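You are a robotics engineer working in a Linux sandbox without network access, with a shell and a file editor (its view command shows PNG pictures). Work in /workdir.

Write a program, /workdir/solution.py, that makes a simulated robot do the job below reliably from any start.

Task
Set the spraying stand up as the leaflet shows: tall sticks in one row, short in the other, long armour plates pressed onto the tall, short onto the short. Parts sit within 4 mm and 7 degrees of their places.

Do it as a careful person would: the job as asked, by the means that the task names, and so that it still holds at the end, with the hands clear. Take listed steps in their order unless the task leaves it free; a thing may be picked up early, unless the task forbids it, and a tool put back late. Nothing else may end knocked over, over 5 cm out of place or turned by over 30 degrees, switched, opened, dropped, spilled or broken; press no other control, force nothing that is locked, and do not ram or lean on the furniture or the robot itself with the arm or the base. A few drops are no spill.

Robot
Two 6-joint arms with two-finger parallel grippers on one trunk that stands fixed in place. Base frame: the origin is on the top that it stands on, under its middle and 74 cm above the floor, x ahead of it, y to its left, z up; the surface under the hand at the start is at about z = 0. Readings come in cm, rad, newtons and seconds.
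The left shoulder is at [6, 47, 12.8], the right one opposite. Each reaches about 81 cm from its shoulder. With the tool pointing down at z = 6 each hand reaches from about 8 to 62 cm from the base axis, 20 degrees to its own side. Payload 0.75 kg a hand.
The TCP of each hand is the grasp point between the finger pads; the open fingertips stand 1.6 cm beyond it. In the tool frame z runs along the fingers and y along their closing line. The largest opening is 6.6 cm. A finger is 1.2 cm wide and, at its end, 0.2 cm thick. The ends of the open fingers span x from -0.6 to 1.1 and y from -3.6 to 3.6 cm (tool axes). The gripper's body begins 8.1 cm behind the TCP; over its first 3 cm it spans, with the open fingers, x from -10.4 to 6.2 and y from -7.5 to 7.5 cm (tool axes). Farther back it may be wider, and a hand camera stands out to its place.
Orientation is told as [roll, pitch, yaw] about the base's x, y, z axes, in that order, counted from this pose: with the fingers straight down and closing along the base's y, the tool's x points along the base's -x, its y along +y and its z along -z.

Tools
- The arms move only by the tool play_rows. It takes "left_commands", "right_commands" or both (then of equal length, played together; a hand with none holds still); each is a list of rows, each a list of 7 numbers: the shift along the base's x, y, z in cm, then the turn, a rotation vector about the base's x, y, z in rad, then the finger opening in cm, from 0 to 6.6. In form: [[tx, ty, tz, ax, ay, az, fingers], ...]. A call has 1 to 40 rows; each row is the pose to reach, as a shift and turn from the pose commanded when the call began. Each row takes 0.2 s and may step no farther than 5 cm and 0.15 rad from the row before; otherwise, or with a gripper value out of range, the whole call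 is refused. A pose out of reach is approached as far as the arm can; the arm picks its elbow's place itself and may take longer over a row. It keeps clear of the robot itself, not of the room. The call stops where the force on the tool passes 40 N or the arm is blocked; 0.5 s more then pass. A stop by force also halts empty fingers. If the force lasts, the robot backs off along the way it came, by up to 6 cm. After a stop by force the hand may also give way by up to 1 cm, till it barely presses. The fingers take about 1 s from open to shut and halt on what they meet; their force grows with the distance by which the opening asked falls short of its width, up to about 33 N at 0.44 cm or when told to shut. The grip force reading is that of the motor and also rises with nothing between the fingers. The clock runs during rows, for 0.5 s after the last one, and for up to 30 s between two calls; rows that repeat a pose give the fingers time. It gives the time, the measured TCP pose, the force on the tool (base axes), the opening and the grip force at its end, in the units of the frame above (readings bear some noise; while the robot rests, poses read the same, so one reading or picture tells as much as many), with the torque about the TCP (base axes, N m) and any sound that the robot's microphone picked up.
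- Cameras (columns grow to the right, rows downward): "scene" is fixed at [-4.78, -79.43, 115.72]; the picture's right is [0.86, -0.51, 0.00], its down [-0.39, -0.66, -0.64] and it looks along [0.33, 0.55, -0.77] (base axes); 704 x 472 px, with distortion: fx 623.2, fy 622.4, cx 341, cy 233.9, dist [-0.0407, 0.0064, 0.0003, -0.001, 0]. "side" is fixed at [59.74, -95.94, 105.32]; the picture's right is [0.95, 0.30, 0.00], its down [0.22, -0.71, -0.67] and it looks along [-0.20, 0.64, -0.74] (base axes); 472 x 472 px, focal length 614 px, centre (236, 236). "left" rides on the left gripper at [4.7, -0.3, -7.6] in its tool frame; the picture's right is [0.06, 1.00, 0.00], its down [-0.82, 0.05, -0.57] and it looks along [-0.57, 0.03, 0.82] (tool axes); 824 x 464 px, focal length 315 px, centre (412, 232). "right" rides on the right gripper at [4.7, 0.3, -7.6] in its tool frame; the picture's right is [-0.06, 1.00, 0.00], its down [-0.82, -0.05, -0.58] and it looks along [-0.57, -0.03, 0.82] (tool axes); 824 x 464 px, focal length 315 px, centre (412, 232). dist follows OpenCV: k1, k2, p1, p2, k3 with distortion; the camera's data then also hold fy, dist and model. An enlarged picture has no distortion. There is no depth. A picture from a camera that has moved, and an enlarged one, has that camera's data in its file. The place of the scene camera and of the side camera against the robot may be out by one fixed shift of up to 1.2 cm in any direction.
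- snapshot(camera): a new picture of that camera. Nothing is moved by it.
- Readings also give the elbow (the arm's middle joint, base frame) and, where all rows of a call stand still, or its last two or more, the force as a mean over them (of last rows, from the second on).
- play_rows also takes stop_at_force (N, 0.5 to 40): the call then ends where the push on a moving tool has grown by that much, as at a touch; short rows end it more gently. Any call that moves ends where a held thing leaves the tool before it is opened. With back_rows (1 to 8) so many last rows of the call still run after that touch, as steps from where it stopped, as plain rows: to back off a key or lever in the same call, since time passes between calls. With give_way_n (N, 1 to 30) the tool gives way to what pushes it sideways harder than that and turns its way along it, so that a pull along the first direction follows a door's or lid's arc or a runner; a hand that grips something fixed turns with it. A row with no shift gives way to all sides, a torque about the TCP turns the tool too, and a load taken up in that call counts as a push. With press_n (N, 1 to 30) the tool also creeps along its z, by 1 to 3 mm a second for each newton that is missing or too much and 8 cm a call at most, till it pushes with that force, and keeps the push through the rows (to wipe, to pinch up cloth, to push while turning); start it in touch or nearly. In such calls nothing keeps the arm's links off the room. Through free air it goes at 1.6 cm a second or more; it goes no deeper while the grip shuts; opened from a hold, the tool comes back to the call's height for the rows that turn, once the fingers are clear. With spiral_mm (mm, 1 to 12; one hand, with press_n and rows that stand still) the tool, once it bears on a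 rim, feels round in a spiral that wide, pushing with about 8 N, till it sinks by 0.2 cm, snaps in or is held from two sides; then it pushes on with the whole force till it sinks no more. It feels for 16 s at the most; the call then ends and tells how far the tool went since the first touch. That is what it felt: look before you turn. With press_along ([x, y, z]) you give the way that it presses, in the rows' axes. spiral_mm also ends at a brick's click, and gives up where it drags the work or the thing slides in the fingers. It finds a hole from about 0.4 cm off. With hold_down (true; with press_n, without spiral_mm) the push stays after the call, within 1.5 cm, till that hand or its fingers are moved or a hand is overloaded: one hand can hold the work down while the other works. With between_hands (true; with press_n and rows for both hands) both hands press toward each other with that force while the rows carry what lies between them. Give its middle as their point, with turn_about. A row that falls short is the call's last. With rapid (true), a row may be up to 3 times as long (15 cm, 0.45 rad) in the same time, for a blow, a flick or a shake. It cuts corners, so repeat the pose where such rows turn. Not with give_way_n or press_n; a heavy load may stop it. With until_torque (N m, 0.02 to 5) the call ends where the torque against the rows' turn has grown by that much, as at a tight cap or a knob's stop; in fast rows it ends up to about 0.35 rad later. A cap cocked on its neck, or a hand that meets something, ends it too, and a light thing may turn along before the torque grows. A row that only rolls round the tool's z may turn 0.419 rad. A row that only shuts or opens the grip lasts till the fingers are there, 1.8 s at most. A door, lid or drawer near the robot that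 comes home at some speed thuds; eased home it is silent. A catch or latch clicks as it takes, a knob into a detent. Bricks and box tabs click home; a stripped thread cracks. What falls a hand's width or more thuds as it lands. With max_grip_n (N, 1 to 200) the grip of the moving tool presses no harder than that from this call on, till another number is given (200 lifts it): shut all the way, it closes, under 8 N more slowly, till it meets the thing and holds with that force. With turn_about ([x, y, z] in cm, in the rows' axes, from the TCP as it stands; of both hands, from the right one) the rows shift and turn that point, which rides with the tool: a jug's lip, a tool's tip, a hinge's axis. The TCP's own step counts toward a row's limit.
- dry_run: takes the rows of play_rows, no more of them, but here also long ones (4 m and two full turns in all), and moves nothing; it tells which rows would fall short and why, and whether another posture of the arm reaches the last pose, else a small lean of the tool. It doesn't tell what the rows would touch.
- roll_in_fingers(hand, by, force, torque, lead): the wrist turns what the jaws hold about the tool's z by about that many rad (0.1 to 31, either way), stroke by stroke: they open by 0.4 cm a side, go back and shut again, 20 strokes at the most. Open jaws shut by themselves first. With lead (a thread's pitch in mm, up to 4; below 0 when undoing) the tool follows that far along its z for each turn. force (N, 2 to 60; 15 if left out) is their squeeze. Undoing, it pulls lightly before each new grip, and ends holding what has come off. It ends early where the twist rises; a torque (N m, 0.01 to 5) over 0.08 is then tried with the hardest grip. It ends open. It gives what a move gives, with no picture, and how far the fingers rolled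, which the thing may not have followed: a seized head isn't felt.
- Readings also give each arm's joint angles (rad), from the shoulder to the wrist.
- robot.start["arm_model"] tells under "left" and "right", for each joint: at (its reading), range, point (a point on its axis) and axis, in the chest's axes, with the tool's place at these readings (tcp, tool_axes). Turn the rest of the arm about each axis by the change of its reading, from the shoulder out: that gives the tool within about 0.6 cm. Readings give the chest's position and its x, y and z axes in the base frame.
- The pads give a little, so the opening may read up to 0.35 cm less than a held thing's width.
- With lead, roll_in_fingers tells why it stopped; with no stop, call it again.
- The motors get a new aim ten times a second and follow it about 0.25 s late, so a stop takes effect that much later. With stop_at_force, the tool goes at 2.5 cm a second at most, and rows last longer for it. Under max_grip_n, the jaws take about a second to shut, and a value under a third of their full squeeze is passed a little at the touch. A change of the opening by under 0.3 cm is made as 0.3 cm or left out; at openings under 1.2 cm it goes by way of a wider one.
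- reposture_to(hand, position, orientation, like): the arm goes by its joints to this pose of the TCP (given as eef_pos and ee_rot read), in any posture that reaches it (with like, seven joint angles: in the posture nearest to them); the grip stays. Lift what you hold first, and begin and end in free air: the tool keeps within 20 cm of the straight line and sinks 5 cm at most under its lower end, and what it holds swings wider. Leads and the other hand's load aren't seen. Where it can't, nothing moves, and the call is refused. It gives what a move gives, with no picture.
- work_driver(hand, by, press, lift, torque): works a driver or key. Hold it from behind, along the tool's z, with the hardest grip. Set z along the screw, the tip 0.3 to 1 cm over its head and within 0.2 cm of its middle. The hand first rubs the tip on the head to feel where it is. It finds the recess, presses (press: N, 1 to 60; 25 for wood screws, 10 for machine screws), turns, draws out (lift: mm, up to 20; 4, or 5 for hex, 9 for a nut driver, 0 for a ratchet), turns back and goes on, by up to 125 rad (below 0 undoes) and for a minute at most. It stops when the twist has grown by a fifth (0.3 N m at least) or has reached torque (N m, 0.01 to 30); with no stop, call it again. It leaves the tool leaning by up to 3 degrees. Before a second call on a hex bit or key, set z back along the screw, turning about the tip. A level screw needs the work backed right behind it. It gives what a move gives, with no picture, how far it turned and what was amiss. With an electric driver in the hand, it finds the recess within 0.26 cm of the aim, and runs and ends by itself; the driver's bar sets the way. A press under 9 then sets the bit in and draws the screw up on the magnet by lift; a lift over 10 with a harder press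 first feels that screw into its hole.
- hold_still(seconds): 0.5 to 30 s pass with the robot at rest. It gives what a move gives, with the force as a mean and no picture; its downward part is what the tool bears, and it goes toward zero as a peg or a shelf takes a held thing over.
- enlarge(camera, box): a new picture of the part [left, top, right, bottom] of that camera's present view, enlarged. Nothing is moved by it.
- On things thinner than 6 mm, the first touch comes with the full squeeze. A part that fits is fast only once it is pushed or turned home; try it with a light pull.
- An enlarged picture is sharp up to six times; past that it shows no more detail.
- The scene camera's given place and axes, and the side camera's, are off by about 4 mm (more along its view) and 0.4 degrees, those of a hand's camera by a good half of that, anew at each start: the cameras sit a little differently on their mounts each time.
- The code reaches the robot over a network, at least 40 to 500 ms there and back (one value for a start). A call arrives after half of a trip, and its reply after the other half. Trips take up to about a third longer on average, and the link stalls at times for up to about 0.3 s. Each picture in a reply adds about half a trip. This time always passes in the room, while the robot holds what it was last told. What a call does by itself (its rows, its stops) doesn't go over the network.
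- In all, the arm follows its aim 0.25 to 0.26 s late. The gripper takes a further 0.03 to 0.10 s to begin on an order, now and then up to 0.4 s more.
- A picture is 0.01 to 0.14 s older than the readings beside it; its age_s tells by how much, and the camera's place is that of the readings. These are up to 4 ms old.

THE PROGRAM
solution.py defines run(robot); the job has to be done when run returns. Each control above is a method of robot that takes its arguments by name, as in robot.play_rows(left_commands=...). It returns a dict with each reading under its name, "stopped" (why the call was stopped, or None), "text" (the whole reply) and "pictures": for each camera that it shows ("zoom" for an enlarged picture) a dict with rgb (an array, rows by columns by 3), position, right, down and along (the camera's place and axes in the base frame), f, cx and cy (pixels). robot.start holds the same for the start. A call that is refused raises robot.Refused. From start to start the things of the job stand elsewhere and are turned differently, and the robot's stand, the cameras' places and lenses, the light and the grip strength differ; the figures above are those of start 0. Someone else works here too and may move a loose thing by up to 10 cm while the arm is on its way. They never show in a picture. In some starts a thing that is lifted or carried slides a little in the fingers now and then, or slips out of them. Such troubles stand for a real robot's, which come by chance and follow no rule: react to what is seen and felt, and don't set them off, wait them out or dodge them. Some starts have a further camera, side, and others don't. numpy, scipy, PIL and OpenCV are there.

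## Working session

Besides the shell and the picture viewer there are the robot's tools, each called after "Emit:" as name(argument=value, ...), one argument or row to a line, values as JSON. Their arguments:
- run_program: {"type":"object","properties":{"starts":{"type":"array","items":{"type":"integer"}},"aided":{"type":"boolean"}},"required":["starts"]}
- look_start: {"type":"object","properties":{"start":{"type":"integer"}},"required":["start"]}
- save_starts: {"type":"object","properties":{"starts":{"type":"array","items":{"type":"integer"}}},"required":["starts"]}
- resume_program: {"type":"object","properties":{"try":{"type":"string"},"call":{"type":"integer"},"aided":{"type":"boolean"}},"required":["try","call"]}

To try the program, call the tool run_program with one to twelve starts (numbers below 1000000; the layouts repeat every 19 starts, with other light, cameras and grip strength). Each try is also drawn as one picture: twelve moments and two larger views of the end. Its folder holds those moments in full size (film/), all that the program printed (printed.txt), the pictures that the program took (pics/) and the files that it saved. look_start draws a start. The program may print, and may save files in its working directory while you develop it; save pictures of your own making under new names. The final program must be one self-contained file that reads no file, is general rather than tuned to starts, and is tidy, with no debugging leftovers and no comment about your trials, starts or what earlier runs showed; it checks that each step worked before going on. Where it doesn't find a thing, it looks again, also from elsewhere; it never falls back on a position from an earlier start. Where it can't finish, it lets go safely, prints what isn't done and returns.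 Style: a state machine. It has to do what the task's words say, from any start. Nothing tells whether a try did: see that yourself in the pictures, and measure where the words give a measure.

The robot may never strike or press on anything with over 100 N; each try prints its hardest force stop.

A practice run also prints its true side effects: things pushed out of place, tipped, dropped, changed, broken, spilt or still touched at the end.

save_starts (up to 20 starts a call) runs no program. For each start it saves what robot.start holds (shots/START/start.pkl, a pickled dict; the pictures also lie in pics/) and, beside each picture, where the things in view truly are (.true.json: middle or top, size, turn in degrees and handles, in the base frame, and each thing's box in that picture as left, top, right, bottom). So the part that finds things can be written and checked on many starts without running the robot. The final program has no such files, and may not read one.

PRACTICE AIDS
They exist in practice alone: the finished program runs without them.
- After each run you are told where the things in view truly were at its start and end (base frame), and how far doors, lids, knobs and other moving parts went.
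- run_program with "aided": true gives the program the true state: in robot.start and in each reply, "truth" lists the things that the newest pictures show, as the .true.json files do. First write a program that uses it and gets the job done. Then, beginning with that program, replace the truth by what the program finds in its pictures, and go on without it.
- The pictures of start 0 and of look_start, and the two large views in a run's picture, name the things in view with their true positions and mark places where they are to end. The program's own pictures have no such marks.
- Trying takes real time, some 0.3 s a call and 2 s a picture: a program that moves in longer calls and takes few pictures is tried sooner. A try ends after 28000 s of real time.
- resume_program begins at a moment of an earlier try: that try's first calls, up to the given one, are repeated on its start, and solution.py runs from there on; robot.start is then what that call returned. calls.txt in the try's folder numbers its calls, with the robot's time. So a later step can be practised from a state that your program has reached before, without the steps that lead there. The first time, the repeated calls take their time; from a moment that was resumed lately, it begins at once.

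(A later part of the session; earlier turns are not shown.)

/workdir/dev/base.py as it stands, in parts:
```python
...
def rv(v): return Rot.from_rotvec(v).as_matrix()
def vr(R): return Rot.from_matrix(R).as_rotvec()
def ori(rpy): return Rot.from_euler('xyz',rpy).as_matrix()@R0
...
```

```bash
cd /workdir; head -c 400 runs/003_start0/printed.txt; echo; cat > dev/a2.py <<'E'
import sys; sys.path.insert(0,'dev')
from base import *
L=pickle.load(open('runs/003_start0/log.pkl','rb'))
np.set_printoptions(precision=2,suppress=True,linewidth=200)
for e in L:
    if e[0]=='go':
        _,h,p,R,r,dt=e
        print(h[0],p,np.array(r[h+'_eef_pos'])-p,np.degrees(vr(ori(r[h+'_ee_rot'])@R.T)),r[h+'_force'],round(r['t'],1),round(dt,1))
print([round(e[-1],1) for e in L if e[0]=='snap'])
ims=[e[2]['pictures'] for e in L if e[0]=='snap']
ims=[list(p.values())[0]['rgb'][:,:,::-1] for p in ims]
def mont(idx,name,c=2,sc=1):
    a=[cv2.resize(ims[i],(824,464)) for i in idx]
    m=np.vstack([np.hstack(a[i:i+c]) for i in range(0,len(a),c)])
    cv2.imwrite(name,cv2.resize(m,None,fx=sc,fy=sc,interpolation=cv2.INTER_AREA))
mont([1,2,10,15,16,17],'v/m1.png')
mont([20,21,23,26,27,33],'v/m2.png')
E
python3 dev/a2.py
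```

```text
{'stopped': None, 'text': 'left hand would fall short: row 1 (row 1: the arm is stretched; short by 18.7 cm and 0.0 rad; no clear posture reaches the last pose from here)', 'left hand would fall short': 'row 1 (row 1: the arm is stretched; short by 18.7 cm and 0.0 rad; no clear posture reaches the last pose from here)', 'truth': [{'name': 'tall painting stick', 'centre': [44.0, 9.0, 6.1], 'size': 
r [ 22. -40.  28.] [0.14 0.   0.32] [ 0.46 -0.57 -0.  ] [3.3, 1.5, 3.0] 2.9 1.6
l [30. 20. 22.] [-0.1  -0.28 -0.07] [ 0.63  0.4  -0.  ] [5.1, -7.1, 3.3] 4.6 0.9
l [30. 20. 14.] [-0.18 -0.01  0.67] [-0.52 -0.57 -0.  ] [0.8, -1.2, 3.6] 6.6 0.9
l [30. 20.  8.] [-0.03 -0.03  0.67] [-0.63 -0.57 -0.12] [-0.1, -1.3, 4.5] 8.5 0.8
l [30. 20. 14.] [-0.25  0.25 -0.56] [0.28 1.42 0.32] [0.6, 0.6, -5.3] 11.1 1.4
l [30. 20. 14.] [-0.2   0.23 -0.09] [0.51 1.72 0.28] [-2.2, 1.4, -2.0] 13.8 1.7
l [30. 20. 14.] [-0.03  0.08 -0.01] [ 0.61 -0.2  -0.19] [5.7, -5.0, 0.5] 19.0 2.8
l [30. 20. 14.] [-0.23  0.26  0.01] [ 1.6  -0.   -0.33] [-4.1, 3.6, -2.7] 21.6 1.3
l [30. 20. 14.] [-0.1  -0.01  0.03] [ 0.11  0.11 -0.11] [1.3, -1.8, -1.1] 25.7 1.9
l [30. 20. 14.] [-0.23  0.21  0.23] [ 0.11 -0.36  0.35] [-6.7, 4.9, -2.1] 27.7 1.0
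l [30. 20. 14.] [-0.05  0.05  0.01] [ 0.21  0.19 -0.42] [4.1, -7.8, 0.2] 30.6 1.4
l [30. 20. 14.] [-0.09  0.    0.11] [ 0.03  0.66 -0.35] [4.2, -6.6, 0.8] 33.2 1.3
l [30. 20. 14.] [-0.33  0.29  0.12] [ 0.09  1.29 -0.35] [-4.6, 3.6, -2.8] 35.8 1.7
l [30.  5. 14.] [-0.2   0.24 -0.04] [-0.57  0.81  0.14] [-5.9, 8.6, -3.3] 38.7 1.4
l [22. -3. 14.] [-0.13  0.1  -0.01] [-0.4   0.73 -0.09] [-3.9, 13.6, -2.9] 40.9 1.1
l [30.  0. 14.] [-0.01  0.29 -0.09] [-0.41  0.73  0.37] [-6.7, 12.1, -3.5] 43.0 1.1
l [40.  0. 14.] [-0.06  0.05 -1.34] [ 1.07  1.55 -0.3 ] [7.7, -11.2, -0.2] 45.2 1.1
l [43. -3. 12.] [-0.31  0.16 -0.16] [-0.01  1.09 -0.6 ] [-2.6, 2.9, 1.7] 46.8 0.9
l [43. -3. 12.] [-0.19  0.27 -0.34] [ 0.39  1.41 -0.36] [-10.2, 9.9, -2.1] 49.3 1.3
l [30. 10. 22.] [ 0.24  0.07 -0.99] [ 1.2   0.57 -0.12] [0.5, 0.4, -5.5] 53.3 2.1
l [30. 10. 16.] [ 0.    0.02 -0.42] [ 0.55  1.16 -0.24] [4.9, -8.1, 1.5] 56.2 1.3
l [30.2 10.  16. ] [-0.18  0.06 -0.42] [ 0.31  1.07 -0.17] [2.9, -5.8, -0.7] 57.3 0.5
l [30.4 10.  16. ] [-0.21  0.18 -0.42] [ 0.39  1.   -0.24] [0.1, 0.1, -1.7] 58.4 0.5
l [30.6 10.  16. ] [-0.3   0.23 -0.39] [ 0.39  1.   -0.24] [-1.0, 0.2, -2.4] 59.5 0.8
l [30.8 10.  16. ] [-0.31  0.28 -0.27] [ 0.19  0.95 -0.28] [-4.0, 3.9, -3.7] 60.6 0.7
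l [31. 10. 16.] [-0.39  0.22 -0.11] [ 0.03  0.87 -0.3 ] [-4.1, 5.4, -2.1] 61.7 0.6
l [31.2 10.  16. ] [-0.32  0.27  0.  ] [-0.17  0.74 -0.27] [-4.6, 5.6, -2.2] 62.8 0.6
l [31. 10. 16.] [-0.2   0.21  0.  ] [-0.25  0.82 -0.19] [-1.9, 3.7, -2.3] 63.9 0.6
l [30.8 10.  16. ] [-0.05  0.16  0.  ] [-0.25  0.82 -0.19] [0.9, 0.4, 1.4] 65.0 0.8
l [30.6 10.  16. ] [0.01 0.08 0.02] [-0.25  0.82 -0.19] [2.0, -3.2, 1.6] 66.2 0.6
l [30.4 10.  16. ] [ 0.08  0.04 -0.05] [-0.17  0.9  -0.19] [3.1, -4.8, 2.5] 67.3 0.7
l [30.2 10.  16. ] [ 0.08  0.04 -0.21] [ 0.03  0.95 -0.15] [4.8, -6.0, 1.8] 68.4 0.7
l [30. 10. 16.] [ 0.12  0.02 -0.29] [ 0.15  0.99 -0.13] [5.0, -6.6, 1.1] 69.5 0.6
l [29.8 10.  16. ] [ 0.09  0.05 -0.45] [ 0.27  1.11 -0.13] [4.5, -7.4, 0.7] 70.6 0.8
l [29.6 10.  16. ] [ 0.08  0.11 -0.35] [ 0.19  1.03 -0.13] [5.6, -8.0, 2.0] 71.7 0.7
l [29.4 10.  16. ] [ 0.13  0.06 -0.33] [ 0.27  1.03 -0.17] [4.7, -7.5, 1.7] 72.8 0.6
l [29.2 10.  16. ] [ 0.09  0.06 -0.29] [ 0.27  1.03 -0.17] [5.0, -7.3, 2.2] 73.9 0.6
l [29.4 10.  16. ] [-0.11  0.07 -0.29] [ 0.27  1.03 -0.17] [1.9, -4.5, 0.4] 75.0 0.6
l [29.6 10.  16. ] [-0.29  0.09 -0.28] [ 0.35  0.96 -0.25] [0.4, -1.4, -0.5] 76.2 0.9
l [29.8 10.  16. ] [-0.27  0.22 -0.27] [ 0.27  0.87 -0.25] [-0.8, 1.4, -1.4] 77.3 0.6
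l [30. 10. 16.] [-0.29  0.32 -0.25] [ 0.23  0.91 -0.21] [-2.3, 2.6, -2.6] 78.4 0.7
l [30.  10.2 16. ] [-0.26  0.15 -0.21] [ 0.23  0.91 -0.21] [0.9, -1.6, -0.9] 79.5 0.6
l [30.  10.4 16. ] [-0.13  0.   -0.21] [ 0.15  0.83 -0.21] [3.5, -5.9, 2.2] 80.6 0.6
l [30.  10.6 16. ] [-0.13 -0.03 -0.39] [ 0.31  0.99 -0.26] [3.7, -7.6, 1.0] 81.7 0.8
l [30.  10.8 16. ] [-0.09 -0.03 -0.32] [ 0.31  0.99 -0.26] [5.0, -7.6, 1.4] 82.8 0.6
l [30. 11. 16.] [-0.09 -0.03 -0.32] [ 0.31  0.99 -0.26] [5.0, -7.8, 0.9] 83.9 0.6
l [30.  11.2 16. ] [-0.12 -0.06 -0.36] [ 0.31  0.99 -0.26] [4.6, -7.5, 1.5] 85.0 0.6
l [30. 11. 16.] [-0.12  0.13 -0.36] [ 0.31  0.99 -0.26] [3.7, -5.9, 0.9] 86.2 0.5
l [30.  10.8 16. ] [-0.16  0.26 -0.37] [ 0.15  0.99 -0.19] [-0.1, 0.5, -2.8] 87.3 0.9
l [30.  10.6 16. ] [-0.21  0.32 -0.24] [ 0.03  0.95 -0.09] [-2.1, 3.8, -2.8] 88.4 0.7
l [30.  10.4 16. ] [-0.18  0.38 -0.08] [-0.25  0.82 -0.19] [-3.0, 5.8, -3.7] 89.5 0.6
l [30.  10.2 16. ] [-0.18  0.43  0.06] [-0.33  0.74 -0.19] [-3.2, 6.5, -2.1] 90.6 0.7
l [30. 10. 16.] [-0.2   0.37  0.12] [-0.41  0.66 -0.19] [-3.4, 7.6, -2.8] 91.7 0.6
l [30.   9.8 16. ] [-0.15  0.34  0.08] [-0.41  0.66 -0.19] [-4.7, 6.9, -3.8] 92.8 0.8
l [30.   9.6 16. ] [-0.12  0.4   0.1 ] [-0.33  0.74 -0.19] [-3.8, 7.6, -2.6] 93.9 0.5
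l [30.   9.4 16. ] [-0.16  0.4   0.12] [-0.33  0.74 -0.19] [-3.9, 6.4, -3.0] 95.0 0.5
l [30.   9.2 16. ] [-0.15  0.43  0.05] [-0.17  0.74 -0.15] [-3.1, 7.6, -1.9] 96.2 0.5
l [30.   9.4 16. ] [-0.15  0.22  0.07] [-0.17  0.74 -0.15] [-2.1, 4.8, -0.8] 97.3 0.5
l [30.   9.6 16. ] [-0.15  0.01  0.07] [-0.25  0.66 -0.21] [0.8, -1.2, 0.3] 98.4 1.0
l [30.   9.8 16. ] [-0.04 -0.06  0.03] [-0.13  0.71 -0.19] [2.6, -5.9, 1.6] 99.5 0.6
l [30. 10. 16.] [-0.11 -0.04 -0.32] [ 0.31  0.99 -0.26] [4.1, -7.9, 1.1] 100.6 0.8
l [30.  10.  16.2] [-0.12 -0.03 -0.52] [ 0.31  0.99 -0.26] [2.9, -6.1, -0.5] 101.7 0.8
l [30.  10.  16.4] [-0.21  0.09 -0.69] [ 0.59  1.12 -0.22] [1.4, -1.4, -3.8] 102.8 0.8
l [30.  10.  16.6] [-0.22  0.14 -0.77] [ 0.59  1.12 -0.22] [1.0, -2.4, -3.8] 103.9 1.0
l [30.  10.  16.8] [-0.2   0.24 -0.89] [ 0.71  1.24 -0.22] [0.0, 0.0, -5.2] 105.0 0.7
l [30. 10. 17.] [-0.2   0.23 -0.9 ] [ 0.71  1.24 -0.22] [-1.0, -0.5, -3.9] 106.2 0.8
l [30.  10.  17.2] [-0.13  0.16 -0.81] [ 0.67  1.2  -0.22] [-1.3, 0.7, -4.7] 107.3 0.8
l [30. 10. 17.] [-0.13  0.16 -0.57] [ 0.59  1.12 -0.22] [2.9, -4.3, -0.4] 108.4 0.5
l [30.  10.  16.8] [-0.08  0.05 -0.34] [ 0.31  0.99 -0.15] [3.2, -5.6, 0.1] 109.5 0.8
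l [30.  10.  16.6] [-0.05  0.01 -0.18] [ 0.07  0.91 -0.19] [4.6, -7.5, 1.8] 110.6 0.7
l [30.  10.  16.4] [-0.07  0.05 -0.17] [ 0.11  0.87 -0.28] [3.1, -5.8, 0.8] 111.7 0.7
l [30.  10.  16.2] [-0.07  0.03 -0.03] [-0.09  0.75 -0.3 ] [3.4, -5.1, 2.2] 112.8 0.7
l [30. 10. 16.] [-0.04  0.03  0.09] [-0.09  0.75 -0.3 ] [3.3, -4.8, 2.7] 113.9 0.6
l [30.  10.  15.8] [-0.1   0.08  0.02] [-0.09  0.82 -0.27] [3.4, -4.0, 2.4] 115.0 0.7
l [30.  10.  15.6] [-0.07  0.03  0.18] [-0.37  0.62 -0.23] [2.4, -3.8, 3.0] 116.2 0.7
l [30.  10.  15.4] [-0.09  0.04  0.23] [-0.45  0.62 -0.31] [1.4, -3.1, 4.0] 117.3 0.5
l [30.  10.  15.2] [-0.05  0.02  0.37] [-0.53  0.54 -0.25] [2.5, -2.7, 3.7] 118.4 0.5
l [30.  10.  15.4] [-0.06  0.03  0.15] [-0.53  0.54 -0.25] [1.8, -1.1, 1.6] 119.5 0.5
l [30.  10.  15.6] [-0.14  0.12 -0.1 ] [-0.17  0.74 -0.21] [-1.5, 2.8, -3.4] 120.6 0.6
l [30.  10.  15.8] [-0.18  0.21 -0.3 ] [-0.05  0.87 -0.21] [-1.4, 3.7, -2.7] 121.7 0.6
l [30. 10. 16.] [-0.19  0.24 -0.45] [ 0.19  0.95 -0.17] [-1.8, 3.3, -3.7] 122.8 0.8
l [22. 35. 28.] [ 0.01 -0.04  0.19] [-0.4   0.11 -0.11] [0.8, -0.7, -4.2] 131.8 2.0
r [ 30. -20.  22.] [-0.24 -0.27 -0.04] [-0.4   0.11  0.  ] [-2.1, -3.1, -1.3] 134.7 1.5
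r [ 38. -10.  20.] [-0.05 -0.15 -0.23] [-0.23 -0.11 -0.  ] [-6.2, -9.4, -5.3] 137.1 1.1
r [ 40. -10.  12.] [-0.12  0.01  0.24] [ 0.23 -0.52  0.  ] [1.5, 1.1, 3.1] 139.1 0.9
r [ 40. -10.  12.] [-0.28 -0.1  -0.1 ] [ 0.2   0.53 -0.08] [-2.3, -1.6, 0.7] 141.8 1.4
r [ 40. -10.  12.] [-0.04 -0.25 -0.93] [-0.53  1.2   0.02] [7.3, 7.6, -1.9] 143.8 1.0
r [ 40. -10.  12.] [-0.12 -0.28 -0.18] [ 0.12  1.37 -0.1 ] [-7.7, -8.0, -2.1] 146.6 1.3
r [ 36. -36.  16.] [ 0.1   0.   -0.04] [0.52 0.12 0.23] [6.7, 2.9, 0.7] 150.7 1.9
r [ 42. -36.  12.] [-0.47 -0.11  0.08] [ 0.52  0.4  -0.  ] [-6.8, -1.4, -1.3] 152.5 0.8
r [ 36. -15.  20.] [-0.25 -0.39 -0.14] [-0.    0.32  0.4 ] [-2.9, -6.3, -2.6] 155.8 1.7
r [ 30. -25.  16.] [ 0.06  0.03 -0.02] [-0.23 -0.17  0.11] [4.7, 4.4, 0.6] 158.3 1.2
r [ 30. -25.  16.] [ 0.03  0.   -0.03] [-0.23 -0.11  0.11] [5.2, 4.7, -0.3] 160.4 1.2
r [ 30. -25.  16.] [-0.05 -0.04 -0.05] [-0.23  0.11  0.11] [3.3, 3.6, -0.1] 163.3 1.2
r [ 30. -25.  16.] [-0.09 -0.09 -0.05] [-0.11 -0.    0.11] [4.7, 5.4, 1.6] 165.9 1.2
r [ 30. -25.  16.] [-0.1  -0.12 -0.04] [-0.17 -0.11  0.11] [2.0, 2.2, -0.9] 168.6 1.1
r [ 30. -25.  16.] [-0.14 -0.14 -0.02] [-0.23  0.11  0.11] [-0.3, -0.1, -1.6] 171.2 1.1
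r [ 25. -25.  24.] [-0.07 -0.14 -0.5 ] [-0.8   0.52 -0.17] [1.0, 0.7, -4.3] 173.2 1.0
[0.6, 0.7, 0.5, 0.6, 0.7, 0.7, 0.6, 0.7, 0.5, 0.5, 0.7, 0.9, 0.5, 0.7, 0.6, 0.6, 0.8, 0.6, 0.7, 2.0, 0.8, 0.6, 0.6, 0.6, 0.7, 0.5, 0.5, 0.7, 0.5, 0.6, 0.6, 0.7, 0.6, 0.5, 0.7, 0.4]
```

View /workdir/v/m1.png

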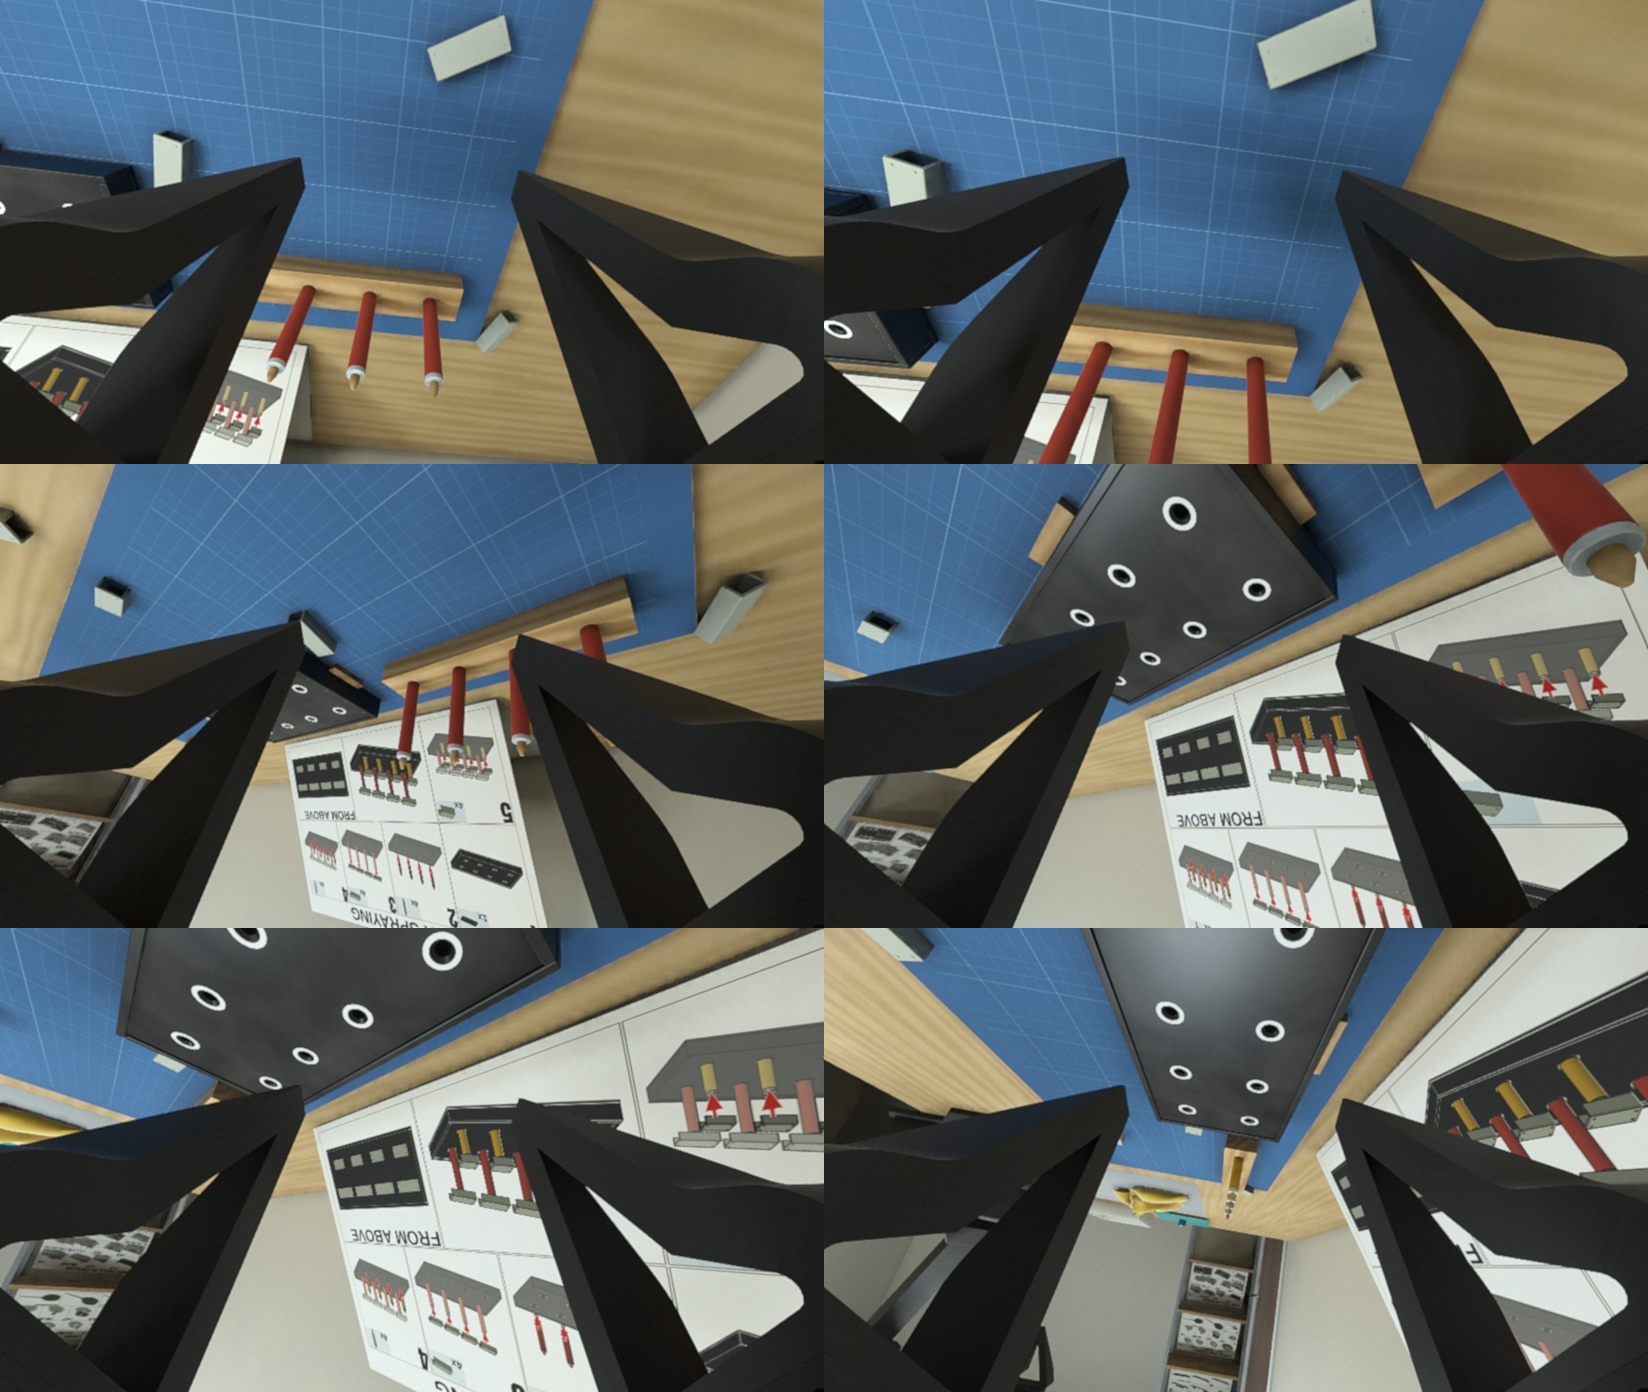

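View /workdir/v/m2.png

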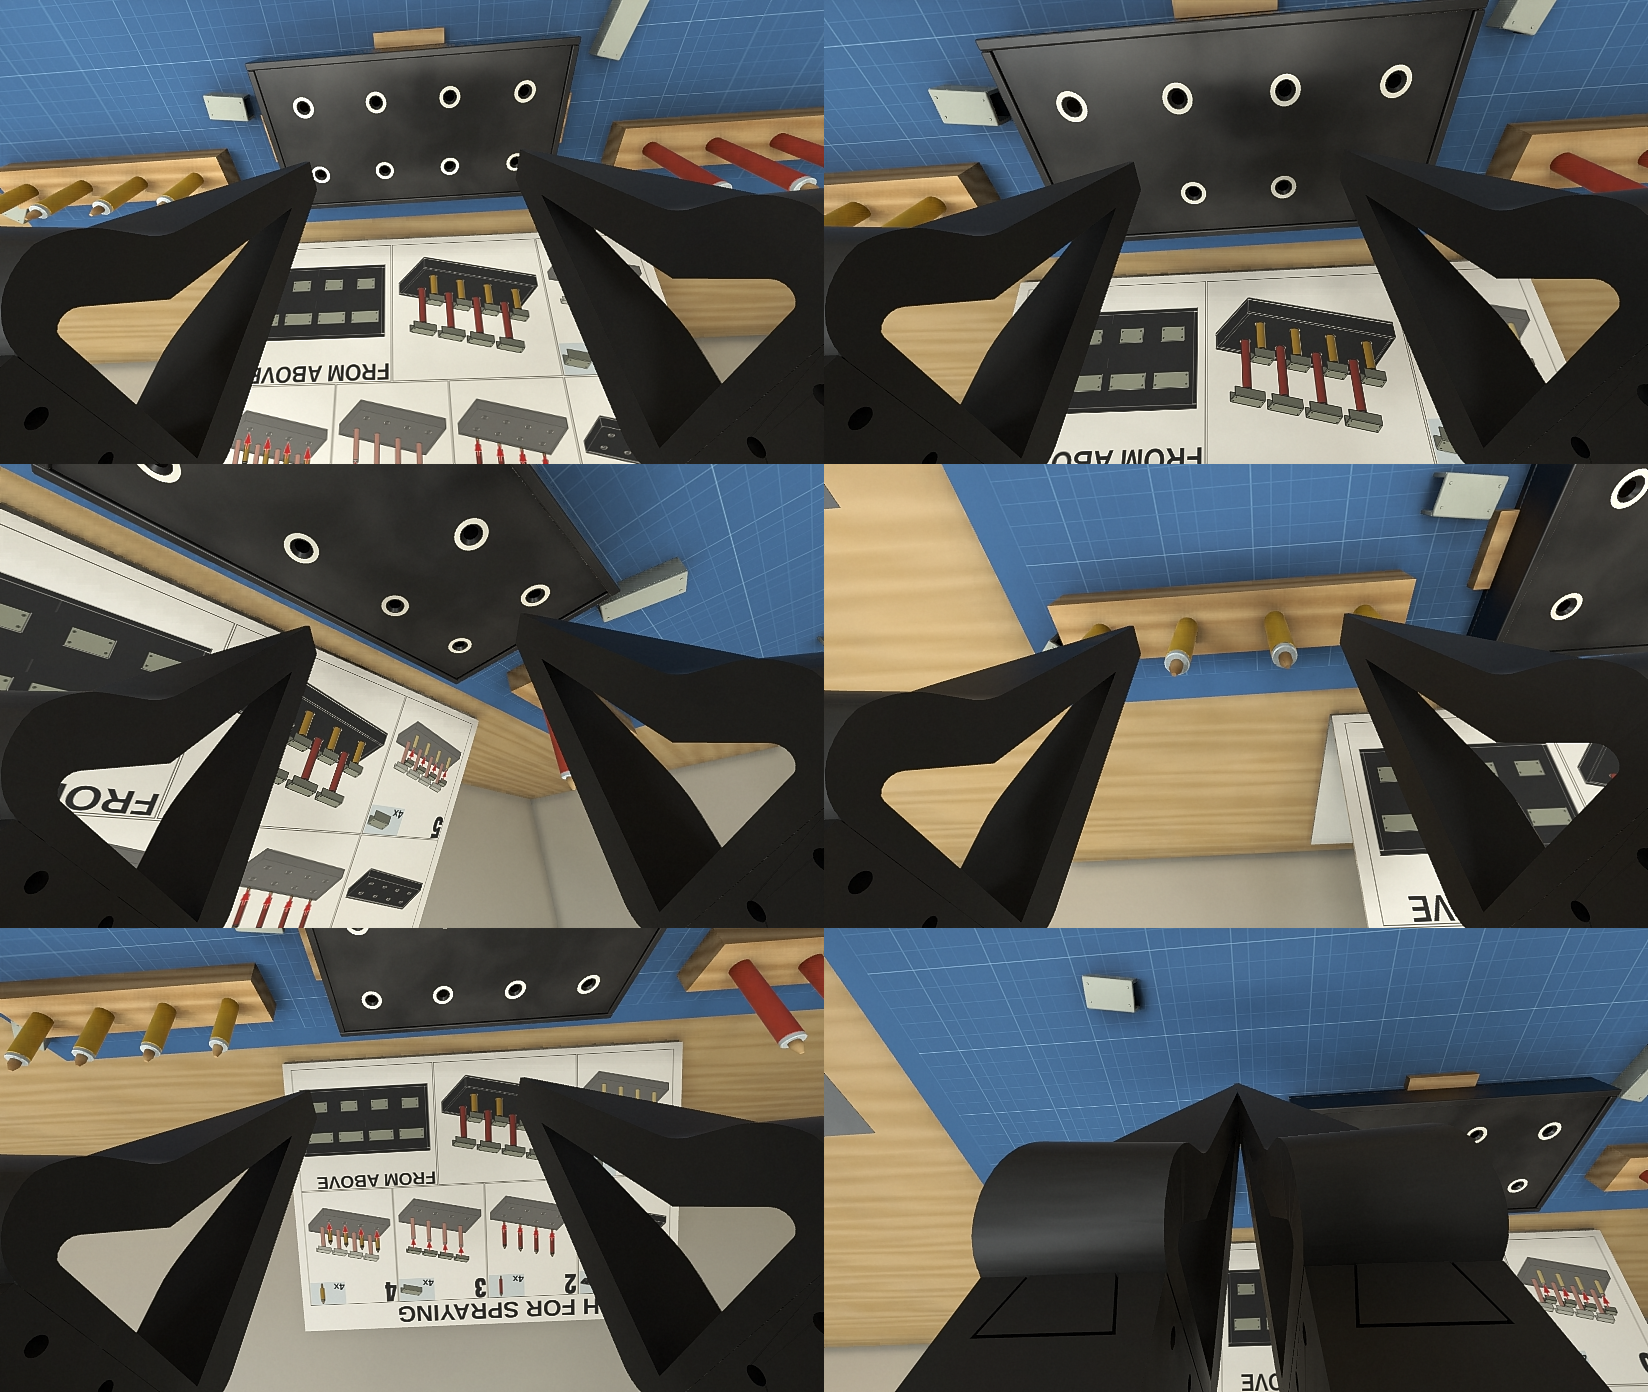

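```bash
cd /workdir; cat > dev/ut.py <<'E'
import sys; sys.path.insert(0,'/workdir/dev')
from base import *
import json,glob
np.set_printoptions(precision=2,suppress=True,linewidth=200)
def camR(p):
    M=np.array([p['right'],p['down'],p['along']]).T
    u,_,v=np.linalg.svd(M); return u@v
def proj(p,X,R=None,c=None):
    R=camR(p) if R is None else R; c=np.array(p['position']) if c is None else c
    Y=(np.asarray(X,float)-c)@R
    x=Y[...,0]/Y[...,2]; y=Y[...,1]/Y[...,2]
    if 'dist' in p:
        k1,k2,p1,p2,k3=p['dist']; r=x*x+y*y; g=1+k1*r+k2*r*r+k3*r**3
        x,y=x*g+2*p1*x*y+p2*(r+2*x*x),y*g+p1*(r+2*y*y)+2*p2*x*y
    return np.stack([x*p['f']+p['cx'],y*p.get('fy',p['f'])+p['cy']],-1)
def ortho(p,z,x0,x1,y0,y1,s,R=None,c=None):
    xs=np.arange(x1,x0,-1/s); ys=np.arange(y1,y0,-1/s)
    X=np.stack([*np.meshgrid(xs,ys,indexing='ij'),np.full((len(xs),len(ys)),z)],-1)
    u=proj(p,X,R,c).astype(np.float32)
    return cv2.remap(p['rgb'],u[...,0],u[...,1],cv2.INTER_LINEAR)
def snaps(L):
    out=[];last=None
    for e in L:
        if e[0]=='go': last=e
        if e[0]=='snap': out.append((list(e[2]['pictures'].values())[0],last))
    return out
def save(n,im): cv2.imwrite('/workdir/v/'+n+'.png',im[:,:,::-1])
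E
cat > dev/a3.py <<'E'
from ut import *
rows=[]
for s in (11,4,5):
    d=pickle.load(open(f'/workdir/shots/{s}/start.pkl','rb'))
    rows.append(ortho(d['pictures']['scene'],0.8,10,62,-55,55,10))
save('o',np.vstack(rows))
E
python3 dev/a3.py
```

```text
(no output)
```

View /workdir/v/o.png

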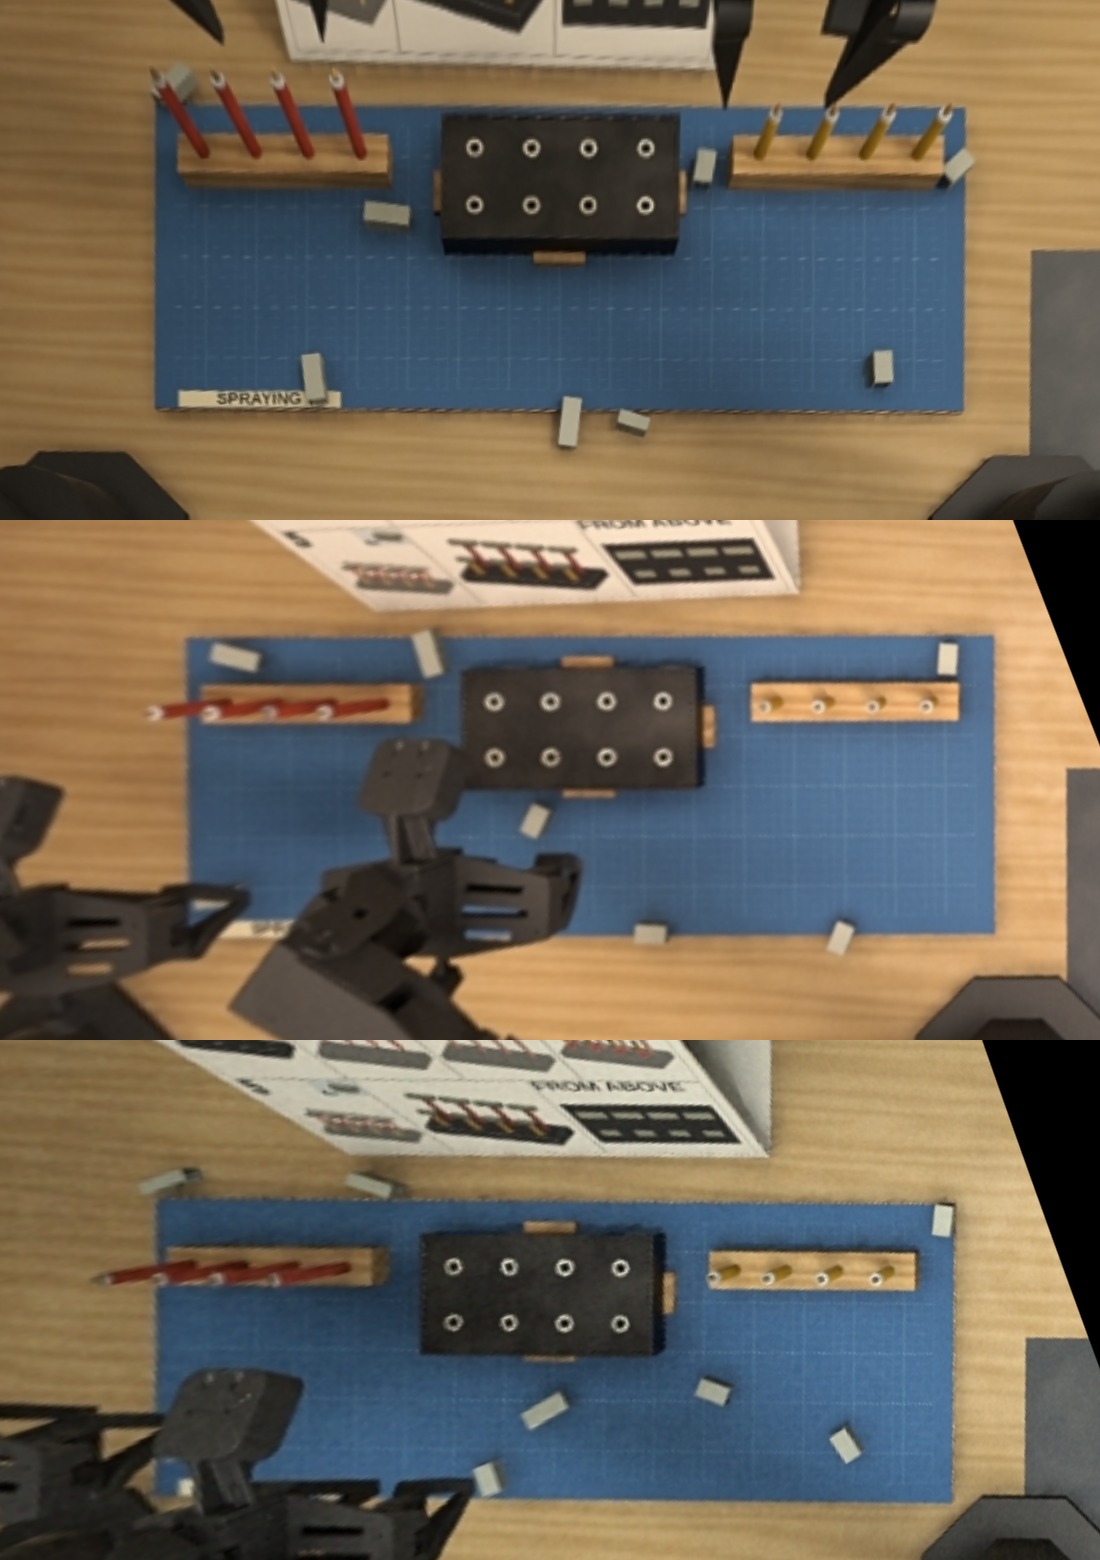

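```bash
cd /workdir; cat > dev/a4.py <<'E'
from ut import *
from scipy.optimize import minimize
from scipy.ndimage import map_coordinates
L=pickle.load(open('/workdir/runs/003_start0/log.pkl','rb'))
S=snaps(L)
mx,my=35,-10
P=[];T=[]
for y in np.arange(-35,36,5):
    for x in np.arange(-13,13.1,0.25): P.append([mx+x,my+y,0.8]);T.append([1,0,0])
for x in np.arange(-10,11,5):
    for y in np.arange(-38,38.1,0.25): P.append([mx+x,my+y,0.8]);T.append([0,1,0])
P=np.array(P);T=np.array(T,float)
res=[]
for i,(p,g) in enumerate(S[:34]):
    if i==28: continue
    im=p['rgb'].astype(np.float32)
    blue=((im[...,2]>im[...,0]*1.25)&(im[...,2]>70)).astype(np.uint8)
    blue=cv2.erode(blue,np.ones((9,9)))
    r=np.log(im[...,0]+im[...,1]+10)
    ridge=np.clip(cv2.GaussianBlur(r,(0,0),1)-cv2.GaussianBlur(r,(0,0),3),0,0.15)*blue
    ridge=ridge**2
    R=camR(p);c=np.array(p['position']);h=g[1];tcp=np.array(g[4][h+'_eef_pos'])
    def ps(x):
        Q=rv(x[:3]*0.05); return Q@R,Q@(c-tcp)+tcp+x[3:]
    def sc(x,img):
        R1,c1=ps(x); z=(P-c1)@R1[:,2]; k=(z>3)&(z<40); u=proj(p,P[k],R1,c1)
        return -np.sum(map_coordinates(img,u.T[::-1],order=1)/z[k])*100
    best=None;rng=np.random.default_rng(0)
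    b=[cv2.GaussianBlur(ridge,(0,0),s)-cv2.GaussianBlur(ridge,(0,0),s*3)*blue for s in(6,2.5,1)]
    X=rng.normal(size=(1500,6))*[1,1,1,.4,.4,.4]; X=X[np.argsort([sc(x,b[0]) for x in X])[:6]]
    for x in X:
        for img in b: 
            o=minimize(sc,x,args=(img,),method='Powell',options=dict(xtol=1e-2,ftol=1e-4,direc=np.eye(6)*0.1)); x=o.x
        if best is None or o.fun<best.fun: best=o
    x=best.x;R1,c1=ps(x)
    Rt=ori(g[4][h+'_ee_rot'])
    print(i,h[0],tcp,'rot',np.degrees(x[:3]*0.05),'tool',Rt.T@np.degrees(x[:3]*0.05),'pos',x[3:],round(best.fun,2))
    res.append((i,R1,c1,x))
pickle.dump(res,open('/workdir/v/poses.pkl','wb'))
E
time python3 dev/a4.py
```

```text
0 l [29.9  19.72 21.93] rot [-0.39  4.85  2.82] tool [ 0.41  4.88 -2.77] pos [-0.51  0.96  0.13] -5.23
1 l [29.82 19.99 14.67] rot [-0.43  4.89  3.76] tool [ 0.39  4.85 -3.81] pos [-0.46  0.94  0.09] -6.84
2 l [29.97 19.97  8.67] rot [-0.31  4.68  4.47] tool [ 0.27  4.63 -4.53] pos [-0.42  0.98  0.06] -9.89
3 l [29.75 20.25 13.44] rot [-0.5   4.93  3.86] tool [ 3.91  3.1  -3.82] pos [-0.43  0.83  0.12] -5.42
4 l [29.8  20.23 13.91] rot [-0.53  5.2   3.79] tool [ 5.23 -0.62 -3.72] pos [-0.42  0.75  0.12] -7.25
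5 l [29.97 20.08 13.99] rot [-0.21  4.85  3.89] tool [-3.31  3.61 -3.84] pos [-0.57  0.94  0.09] -5.6
6 l [29.77 20.26 14.01] rot [-0.41  5.04  3.8 ] tool [-5.14  0.44 -3.66] pos [-0.62  0.98  0.13] -3.99
7 l [29.9  19.99 14.03] rot [-0.45  4.79  3.83] tool [ 0.47  4.8  -3.82] pos [-0.48  0.94  0.08] -7.36
8 l [29.77 20.21 14.23] rot [-0.58  4.99  2.73] tool [ 1.63  5.   -2.25] pos [-0.29  0.62  0.85] -6.08
9 l [29.95 20.05 14.01] rot [-0.08  4.07  5.4 ] tool [-2.16  4.09 -4.94] pos [-0.05 -3.35 -0.58] -5.72
10 l [29.91 20.   14.11] rot [-1.13  5.4   4.03] tool [ 2.04  2.96 -5.81] pos [ 0.05  1.04 -0.51] -6.61
11 l [29.67 20.29 14.12] rot [-2.56  5.75  2.38] tool [ 3.81 -2.65 -4.87] pos [-0.09  0.2   0.5 ] -4.31
12 l [29.8   5.24 13.96] rot [0.36 5.08 3.02] tool [ 3.34  3.8  -3.07] pos [-0.08  1.18  0.2 ] -7.85
13 l [21.87 -2.9  13.99] rot [1.38 4.81 2.6 ] tool [ 2.44  4.33 -2.65] pos [0.2  1.38 0.27] -7.57
14 l [29.99  0.29 13.91] rot [0.59 4.97 2.52] tool [ 3.08  3.92 -2.57] pos [0.04 1.25 0.24] -7.12
15 l [39.94  0.05 12.66] rot [-0.61  5.84  3.37] tool [ 2.69  3.23 -5.31] pos [ 0.43  0.23 -0.31] -3.01
16 l [42.69 -2.84 11.84] rot [-1.56  4.51  3.72] tool [ 1.09  1.6  -5.73] pos [ 0.24  1.32 -0.6 ] -1.66
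17 l [42.81 -2.73 11.66] rot [-0.95  5.97  1.13] tool [ 4.28 -1.01 -4.3 ] pos [0.36 0.85 0.66] -1.12
18 l [30.24 10.07 21.01] rot [0.3  5.08 2.53] tool [-0.26  5.13 -2.42] pos [-0.19  1.23  0.22] -6.65
19 r [ 29.76 -20.27  21.96] rot [ 0.28 -0.92 -0.64] tool [-0.28 -0.92  0.65] pos [-0.6   0.18  0.36] -8.56
20 r [ 37.95 -10.15  19.77] rot [ 0.39 -0.71 -0.61] tool [-0.39 -0.71  0.61] pos [-0.44  0.14  0.29] -6.54
21 r [39.88 -9.99 12.24] rot [ 0.22 -0.61 -0.69] tool [-0.22 -0.61  0.69] pos [-0.37  0.18  0.28] -5.75
22 r [ 39.72 -10.1   11.9 ] rot [ 0.39 -0.5  -0.58] tool [ 0.08 -0.63  0.58] pos [-0.31  0.27  0.32] -6.67
23 r [ 39.96 -10.25  11.07] rot [ 0.67 -0.59 -0.63] tool [ 0.2  -0.89  0.59] pos [-0.47  0.12  0.43] -4.97
24 r [ 39.88 -10.28  11.82] rot [ 0.58 -0.42 -0.66] tool [ 0.42 -0.59  0.64] pos [-0.4   0.35  0.3 ] -4.43
25 r [ 36.1  -36.    15.96] rot [ 0.07 -1.13 -0.7 ] tool [-0.07 -1.14  0.69] pos [-0.42  0.04  0.38] -5.12
26 r [ 41.53 -36.11  12.08] rot [ 0.09 -1.09 -0.7 ] tool [-0.09 -1.1   0.69] pos [-0.35 -0.02  0.34] -4.26
27 r [ 35.75 -15.39  19.86] rot [ 0.6  -0.44 -0.4 ] tool [-0.32 -0.45  0.64] pos [-0.6   0.18  0.42] -1.54
29 r [ 30.03 -25.    15.97] rot [ 0.25 -0.92 -0.67] tool [-0.25 -0.91  0.67] pos [-0.49  0.14  0.36] -11.1
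30 r [ 29.95 -25.04  15.95] rot [ 0.25 -0.93 -0.65] tool [-0.25 -0.93  0.65] pos [-0.5   0.15  0.34] -10.99
31 r [ 29.91 -25.09  15.95] rot [ 0.25 -0.78 -0.66] tool [-0.25 -0.78  0.66] pos [-0.46  0.15  0.36] -10.96
32 r [ 29.9  -25.12  15.96] rot [ 0.22 -0.87 -0.66] tool [-0.22 -0.87  0.66] pos [-0.49  0.16  0.36] -11.06
33 r [ 29.86 -25.14  15.98] rot [ 0.24 -0.91 -0.68] tool [-0.24 -0.9   0.69] pos [-0.48  0.14  0.36] -10.78
real	0m53.793s
user	0m53.665s
sys	0m0.146s
```

```bash
cd /workdir; cat > dev/a5.py <<'E'
from ut import *
from scipy.optimize import least_squares
L=pickle.load(open('/workdir/runs/003_start0/log.pkl','rb'))
S=snaps(L); res=pickle.load(open('/workdir/v/poses.pkl','rb'))
st=L[0][1]
J=[0,1,3,4,5,6]
def fk(h,q):
    m=st['arm_model'][h]; R=np.eye(3);t=np.zeros(3)
    for k,j in enumerate(J):
        a=np.array(m['axis'][j]);a/=np.linalg.norm(a);pt=np.array(m['point'][j])
        Q=rv(a*(q[k]-m['at'][j])); t=t+R@(pt-Q@pt); R=R@Q
    A=np.array(m['tool_axes']).T;u,_,v=np.linalg.svd(A)
    return R@np.array(m['tcp'])+t+[0,0,12.8],R@u@v
for h in('left','right'):
    D=[]
    for i,R1,c1,x in res:
        p,g=S[i]
        if g[1]!=h or i in(8,9,10,11,15,16,17,27): continue
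        q=np.array(g[4][h+'_joint angles'])[J]; tcp=np.array(g[4][h+'_eef_pos']);Rt=ori(g[4][h+'_ee_rot'])
        f,Rf=fk(h,q)
        if i in (0,13,19,25): print('fk',f-tcp,np.degrees(vr(Rf@Rt.T)),Rt.T@(p['position']-tcp),(Rt.T@camR(p)).round(3).tolist())
        D.append((i,q,Rt.T@(p['position']-tcp),Rt.T@camR(p),c1,R1,tcp,Rt))
    def r(x,pr=False):
        o=[]
        for i,q,ct,Rc,c1,R1,tcp,Rt in D:
            f0,R0_=fk(h,q);f,Rf=fk(h,q+x[:6]); f=f-f0+tcp;Rf=Rf@R0_.T@Rt
            e=[*(f+Rf@(ct+x[6:9])+x[12:15]-c1),*(np.degrees(vr(Rf@rv(x[9:12])@Rc@R1.T)))]
            if pr: print(i,np.array(e))
            o+=list(np.array(e)/[.05,.05,.05,.15,.15,.15])
        return np.r_[o,x[:6]/0.05,x[6:9]/0.25,x[9:12]/0.005,x[12:15]/0.2]
    x=least_squares(r,np.zeros(15)).x;r(x,1);print(np.degrees(x[:6]),x[6:9],np.degrees(x[9:12]),x[12:])
E
python3 dev/a5.py
```

```text
fk [-0.01 -0.02 -0.  ] [-0.11  0.02  0.04] [ 4.71 -0.23 -7.56] [[0.061, -0.818, -0.573], [0.998, 0.051, 0.034], [0.002, -0.574, 0.819]]
fk [-0.03 -0.01  0.01] [-0.03 -0.04  0.03] [ 4.73 -0.26 -7.55] [[0.062, -0.817, -0.574], [0.998, 0.051, 0.035], [0.001, -0.575, 0.818]]
0 [ 0.01  0.   -0.   -0.11  0.11 -0.06]
1 [-0.02 -0.01  0.   -0.02  0.01 -0.  ]
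2 [ 0.03 -0.01  0.03  0.02  0.02  0.05]
3 [-0.02  0.    0.02 -0.04 -0.03  0.  ]
4 [-0.08 -0.    0.03 -0.06 -0.18  0.  ]
5 [ 0.02  0.04  0.03 -0.12  0.02 -0.03]
6 [-0.02 -0.06 -0.03  0.18 -0.09  0.06]
7 [ 0.02 -0.01  0.03  0.01  0.07  0.01]
12 [ 0.    0.01 -0.    0.06 -0.05  0.05]
13 [ 0.05 -0.02 -0.04  0.1   0.01 -0.03]
14 [ 0.04  0.02 -0.01  0.05  0.03  0.03]
18 [-0.07  0.   -0.05 -0.07 -0.12 -0.07]
[-1.49 -0.36  0.19  4.16  3.18  1.26] [-0.06  0.07  0.01] [ 0.02 -0.14 -0.02] [ 0.61  0.31 -0.09]
fk [-0.01  0.01  0.  ] [ 0.05 -0.    0.01] [ 4.7   0.3  -7.54] [[-0.059, -0.816, -0.576], [0.998, -0.049, -0.032], [-0.002, -0.577, 0.817]]
fk [ 0.    0.03 -0.  ] [-0.05  0.03 -0.  ] [ 4.73  0.27 -7.6 ] [[-0.059, -0.817, -0.573], [0.998, -0.048, -0.035], [0.001, -0.574, 0.819]]
19 [ 0.15 -0.01 -0.01  0.03  0.11 -0.03]
20 [-0.03  0.02  0.03 -0.07 -0.09 -0.08]
21 [-0.11 -0.05  0.03  0.08 -0.2   0.03]
22 [-0.08 -0.05 -0.02  0.16 -0.23 -0.09]
23 [ 0.01  0.03 -0.02  0.05  0.04  0.04]
24 [ 0.04 -0.    0.02  0.07 -0.07 -0.02]
25 [ 0.01  0.01 -0.02 -0.02  0.23  0.04]
26 [-0.07  0.05  0.01 -0.07  0.19  0.06]
29 [ 0.04  0.01 -0.    0.02  0.08  0.03]
30 [0.05 0.   0.01 0.01 0.1  0.  ]
31 [-0.01  0.   -0.02  0.01 -0.05  0.01]
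32 [ 0.03 -0.01 -0.01  0.04  0.03  0.02]
33 [ 0.03  0.   -0.01  0.02  0.07  0.04]
[-0.1   0.06 -0.11 -0.13 -0.5   0.55] [-0.02 -0.15 -0.26] [ 0.02 -0.35  0.02] [-0.76  0.23  0.03]
```

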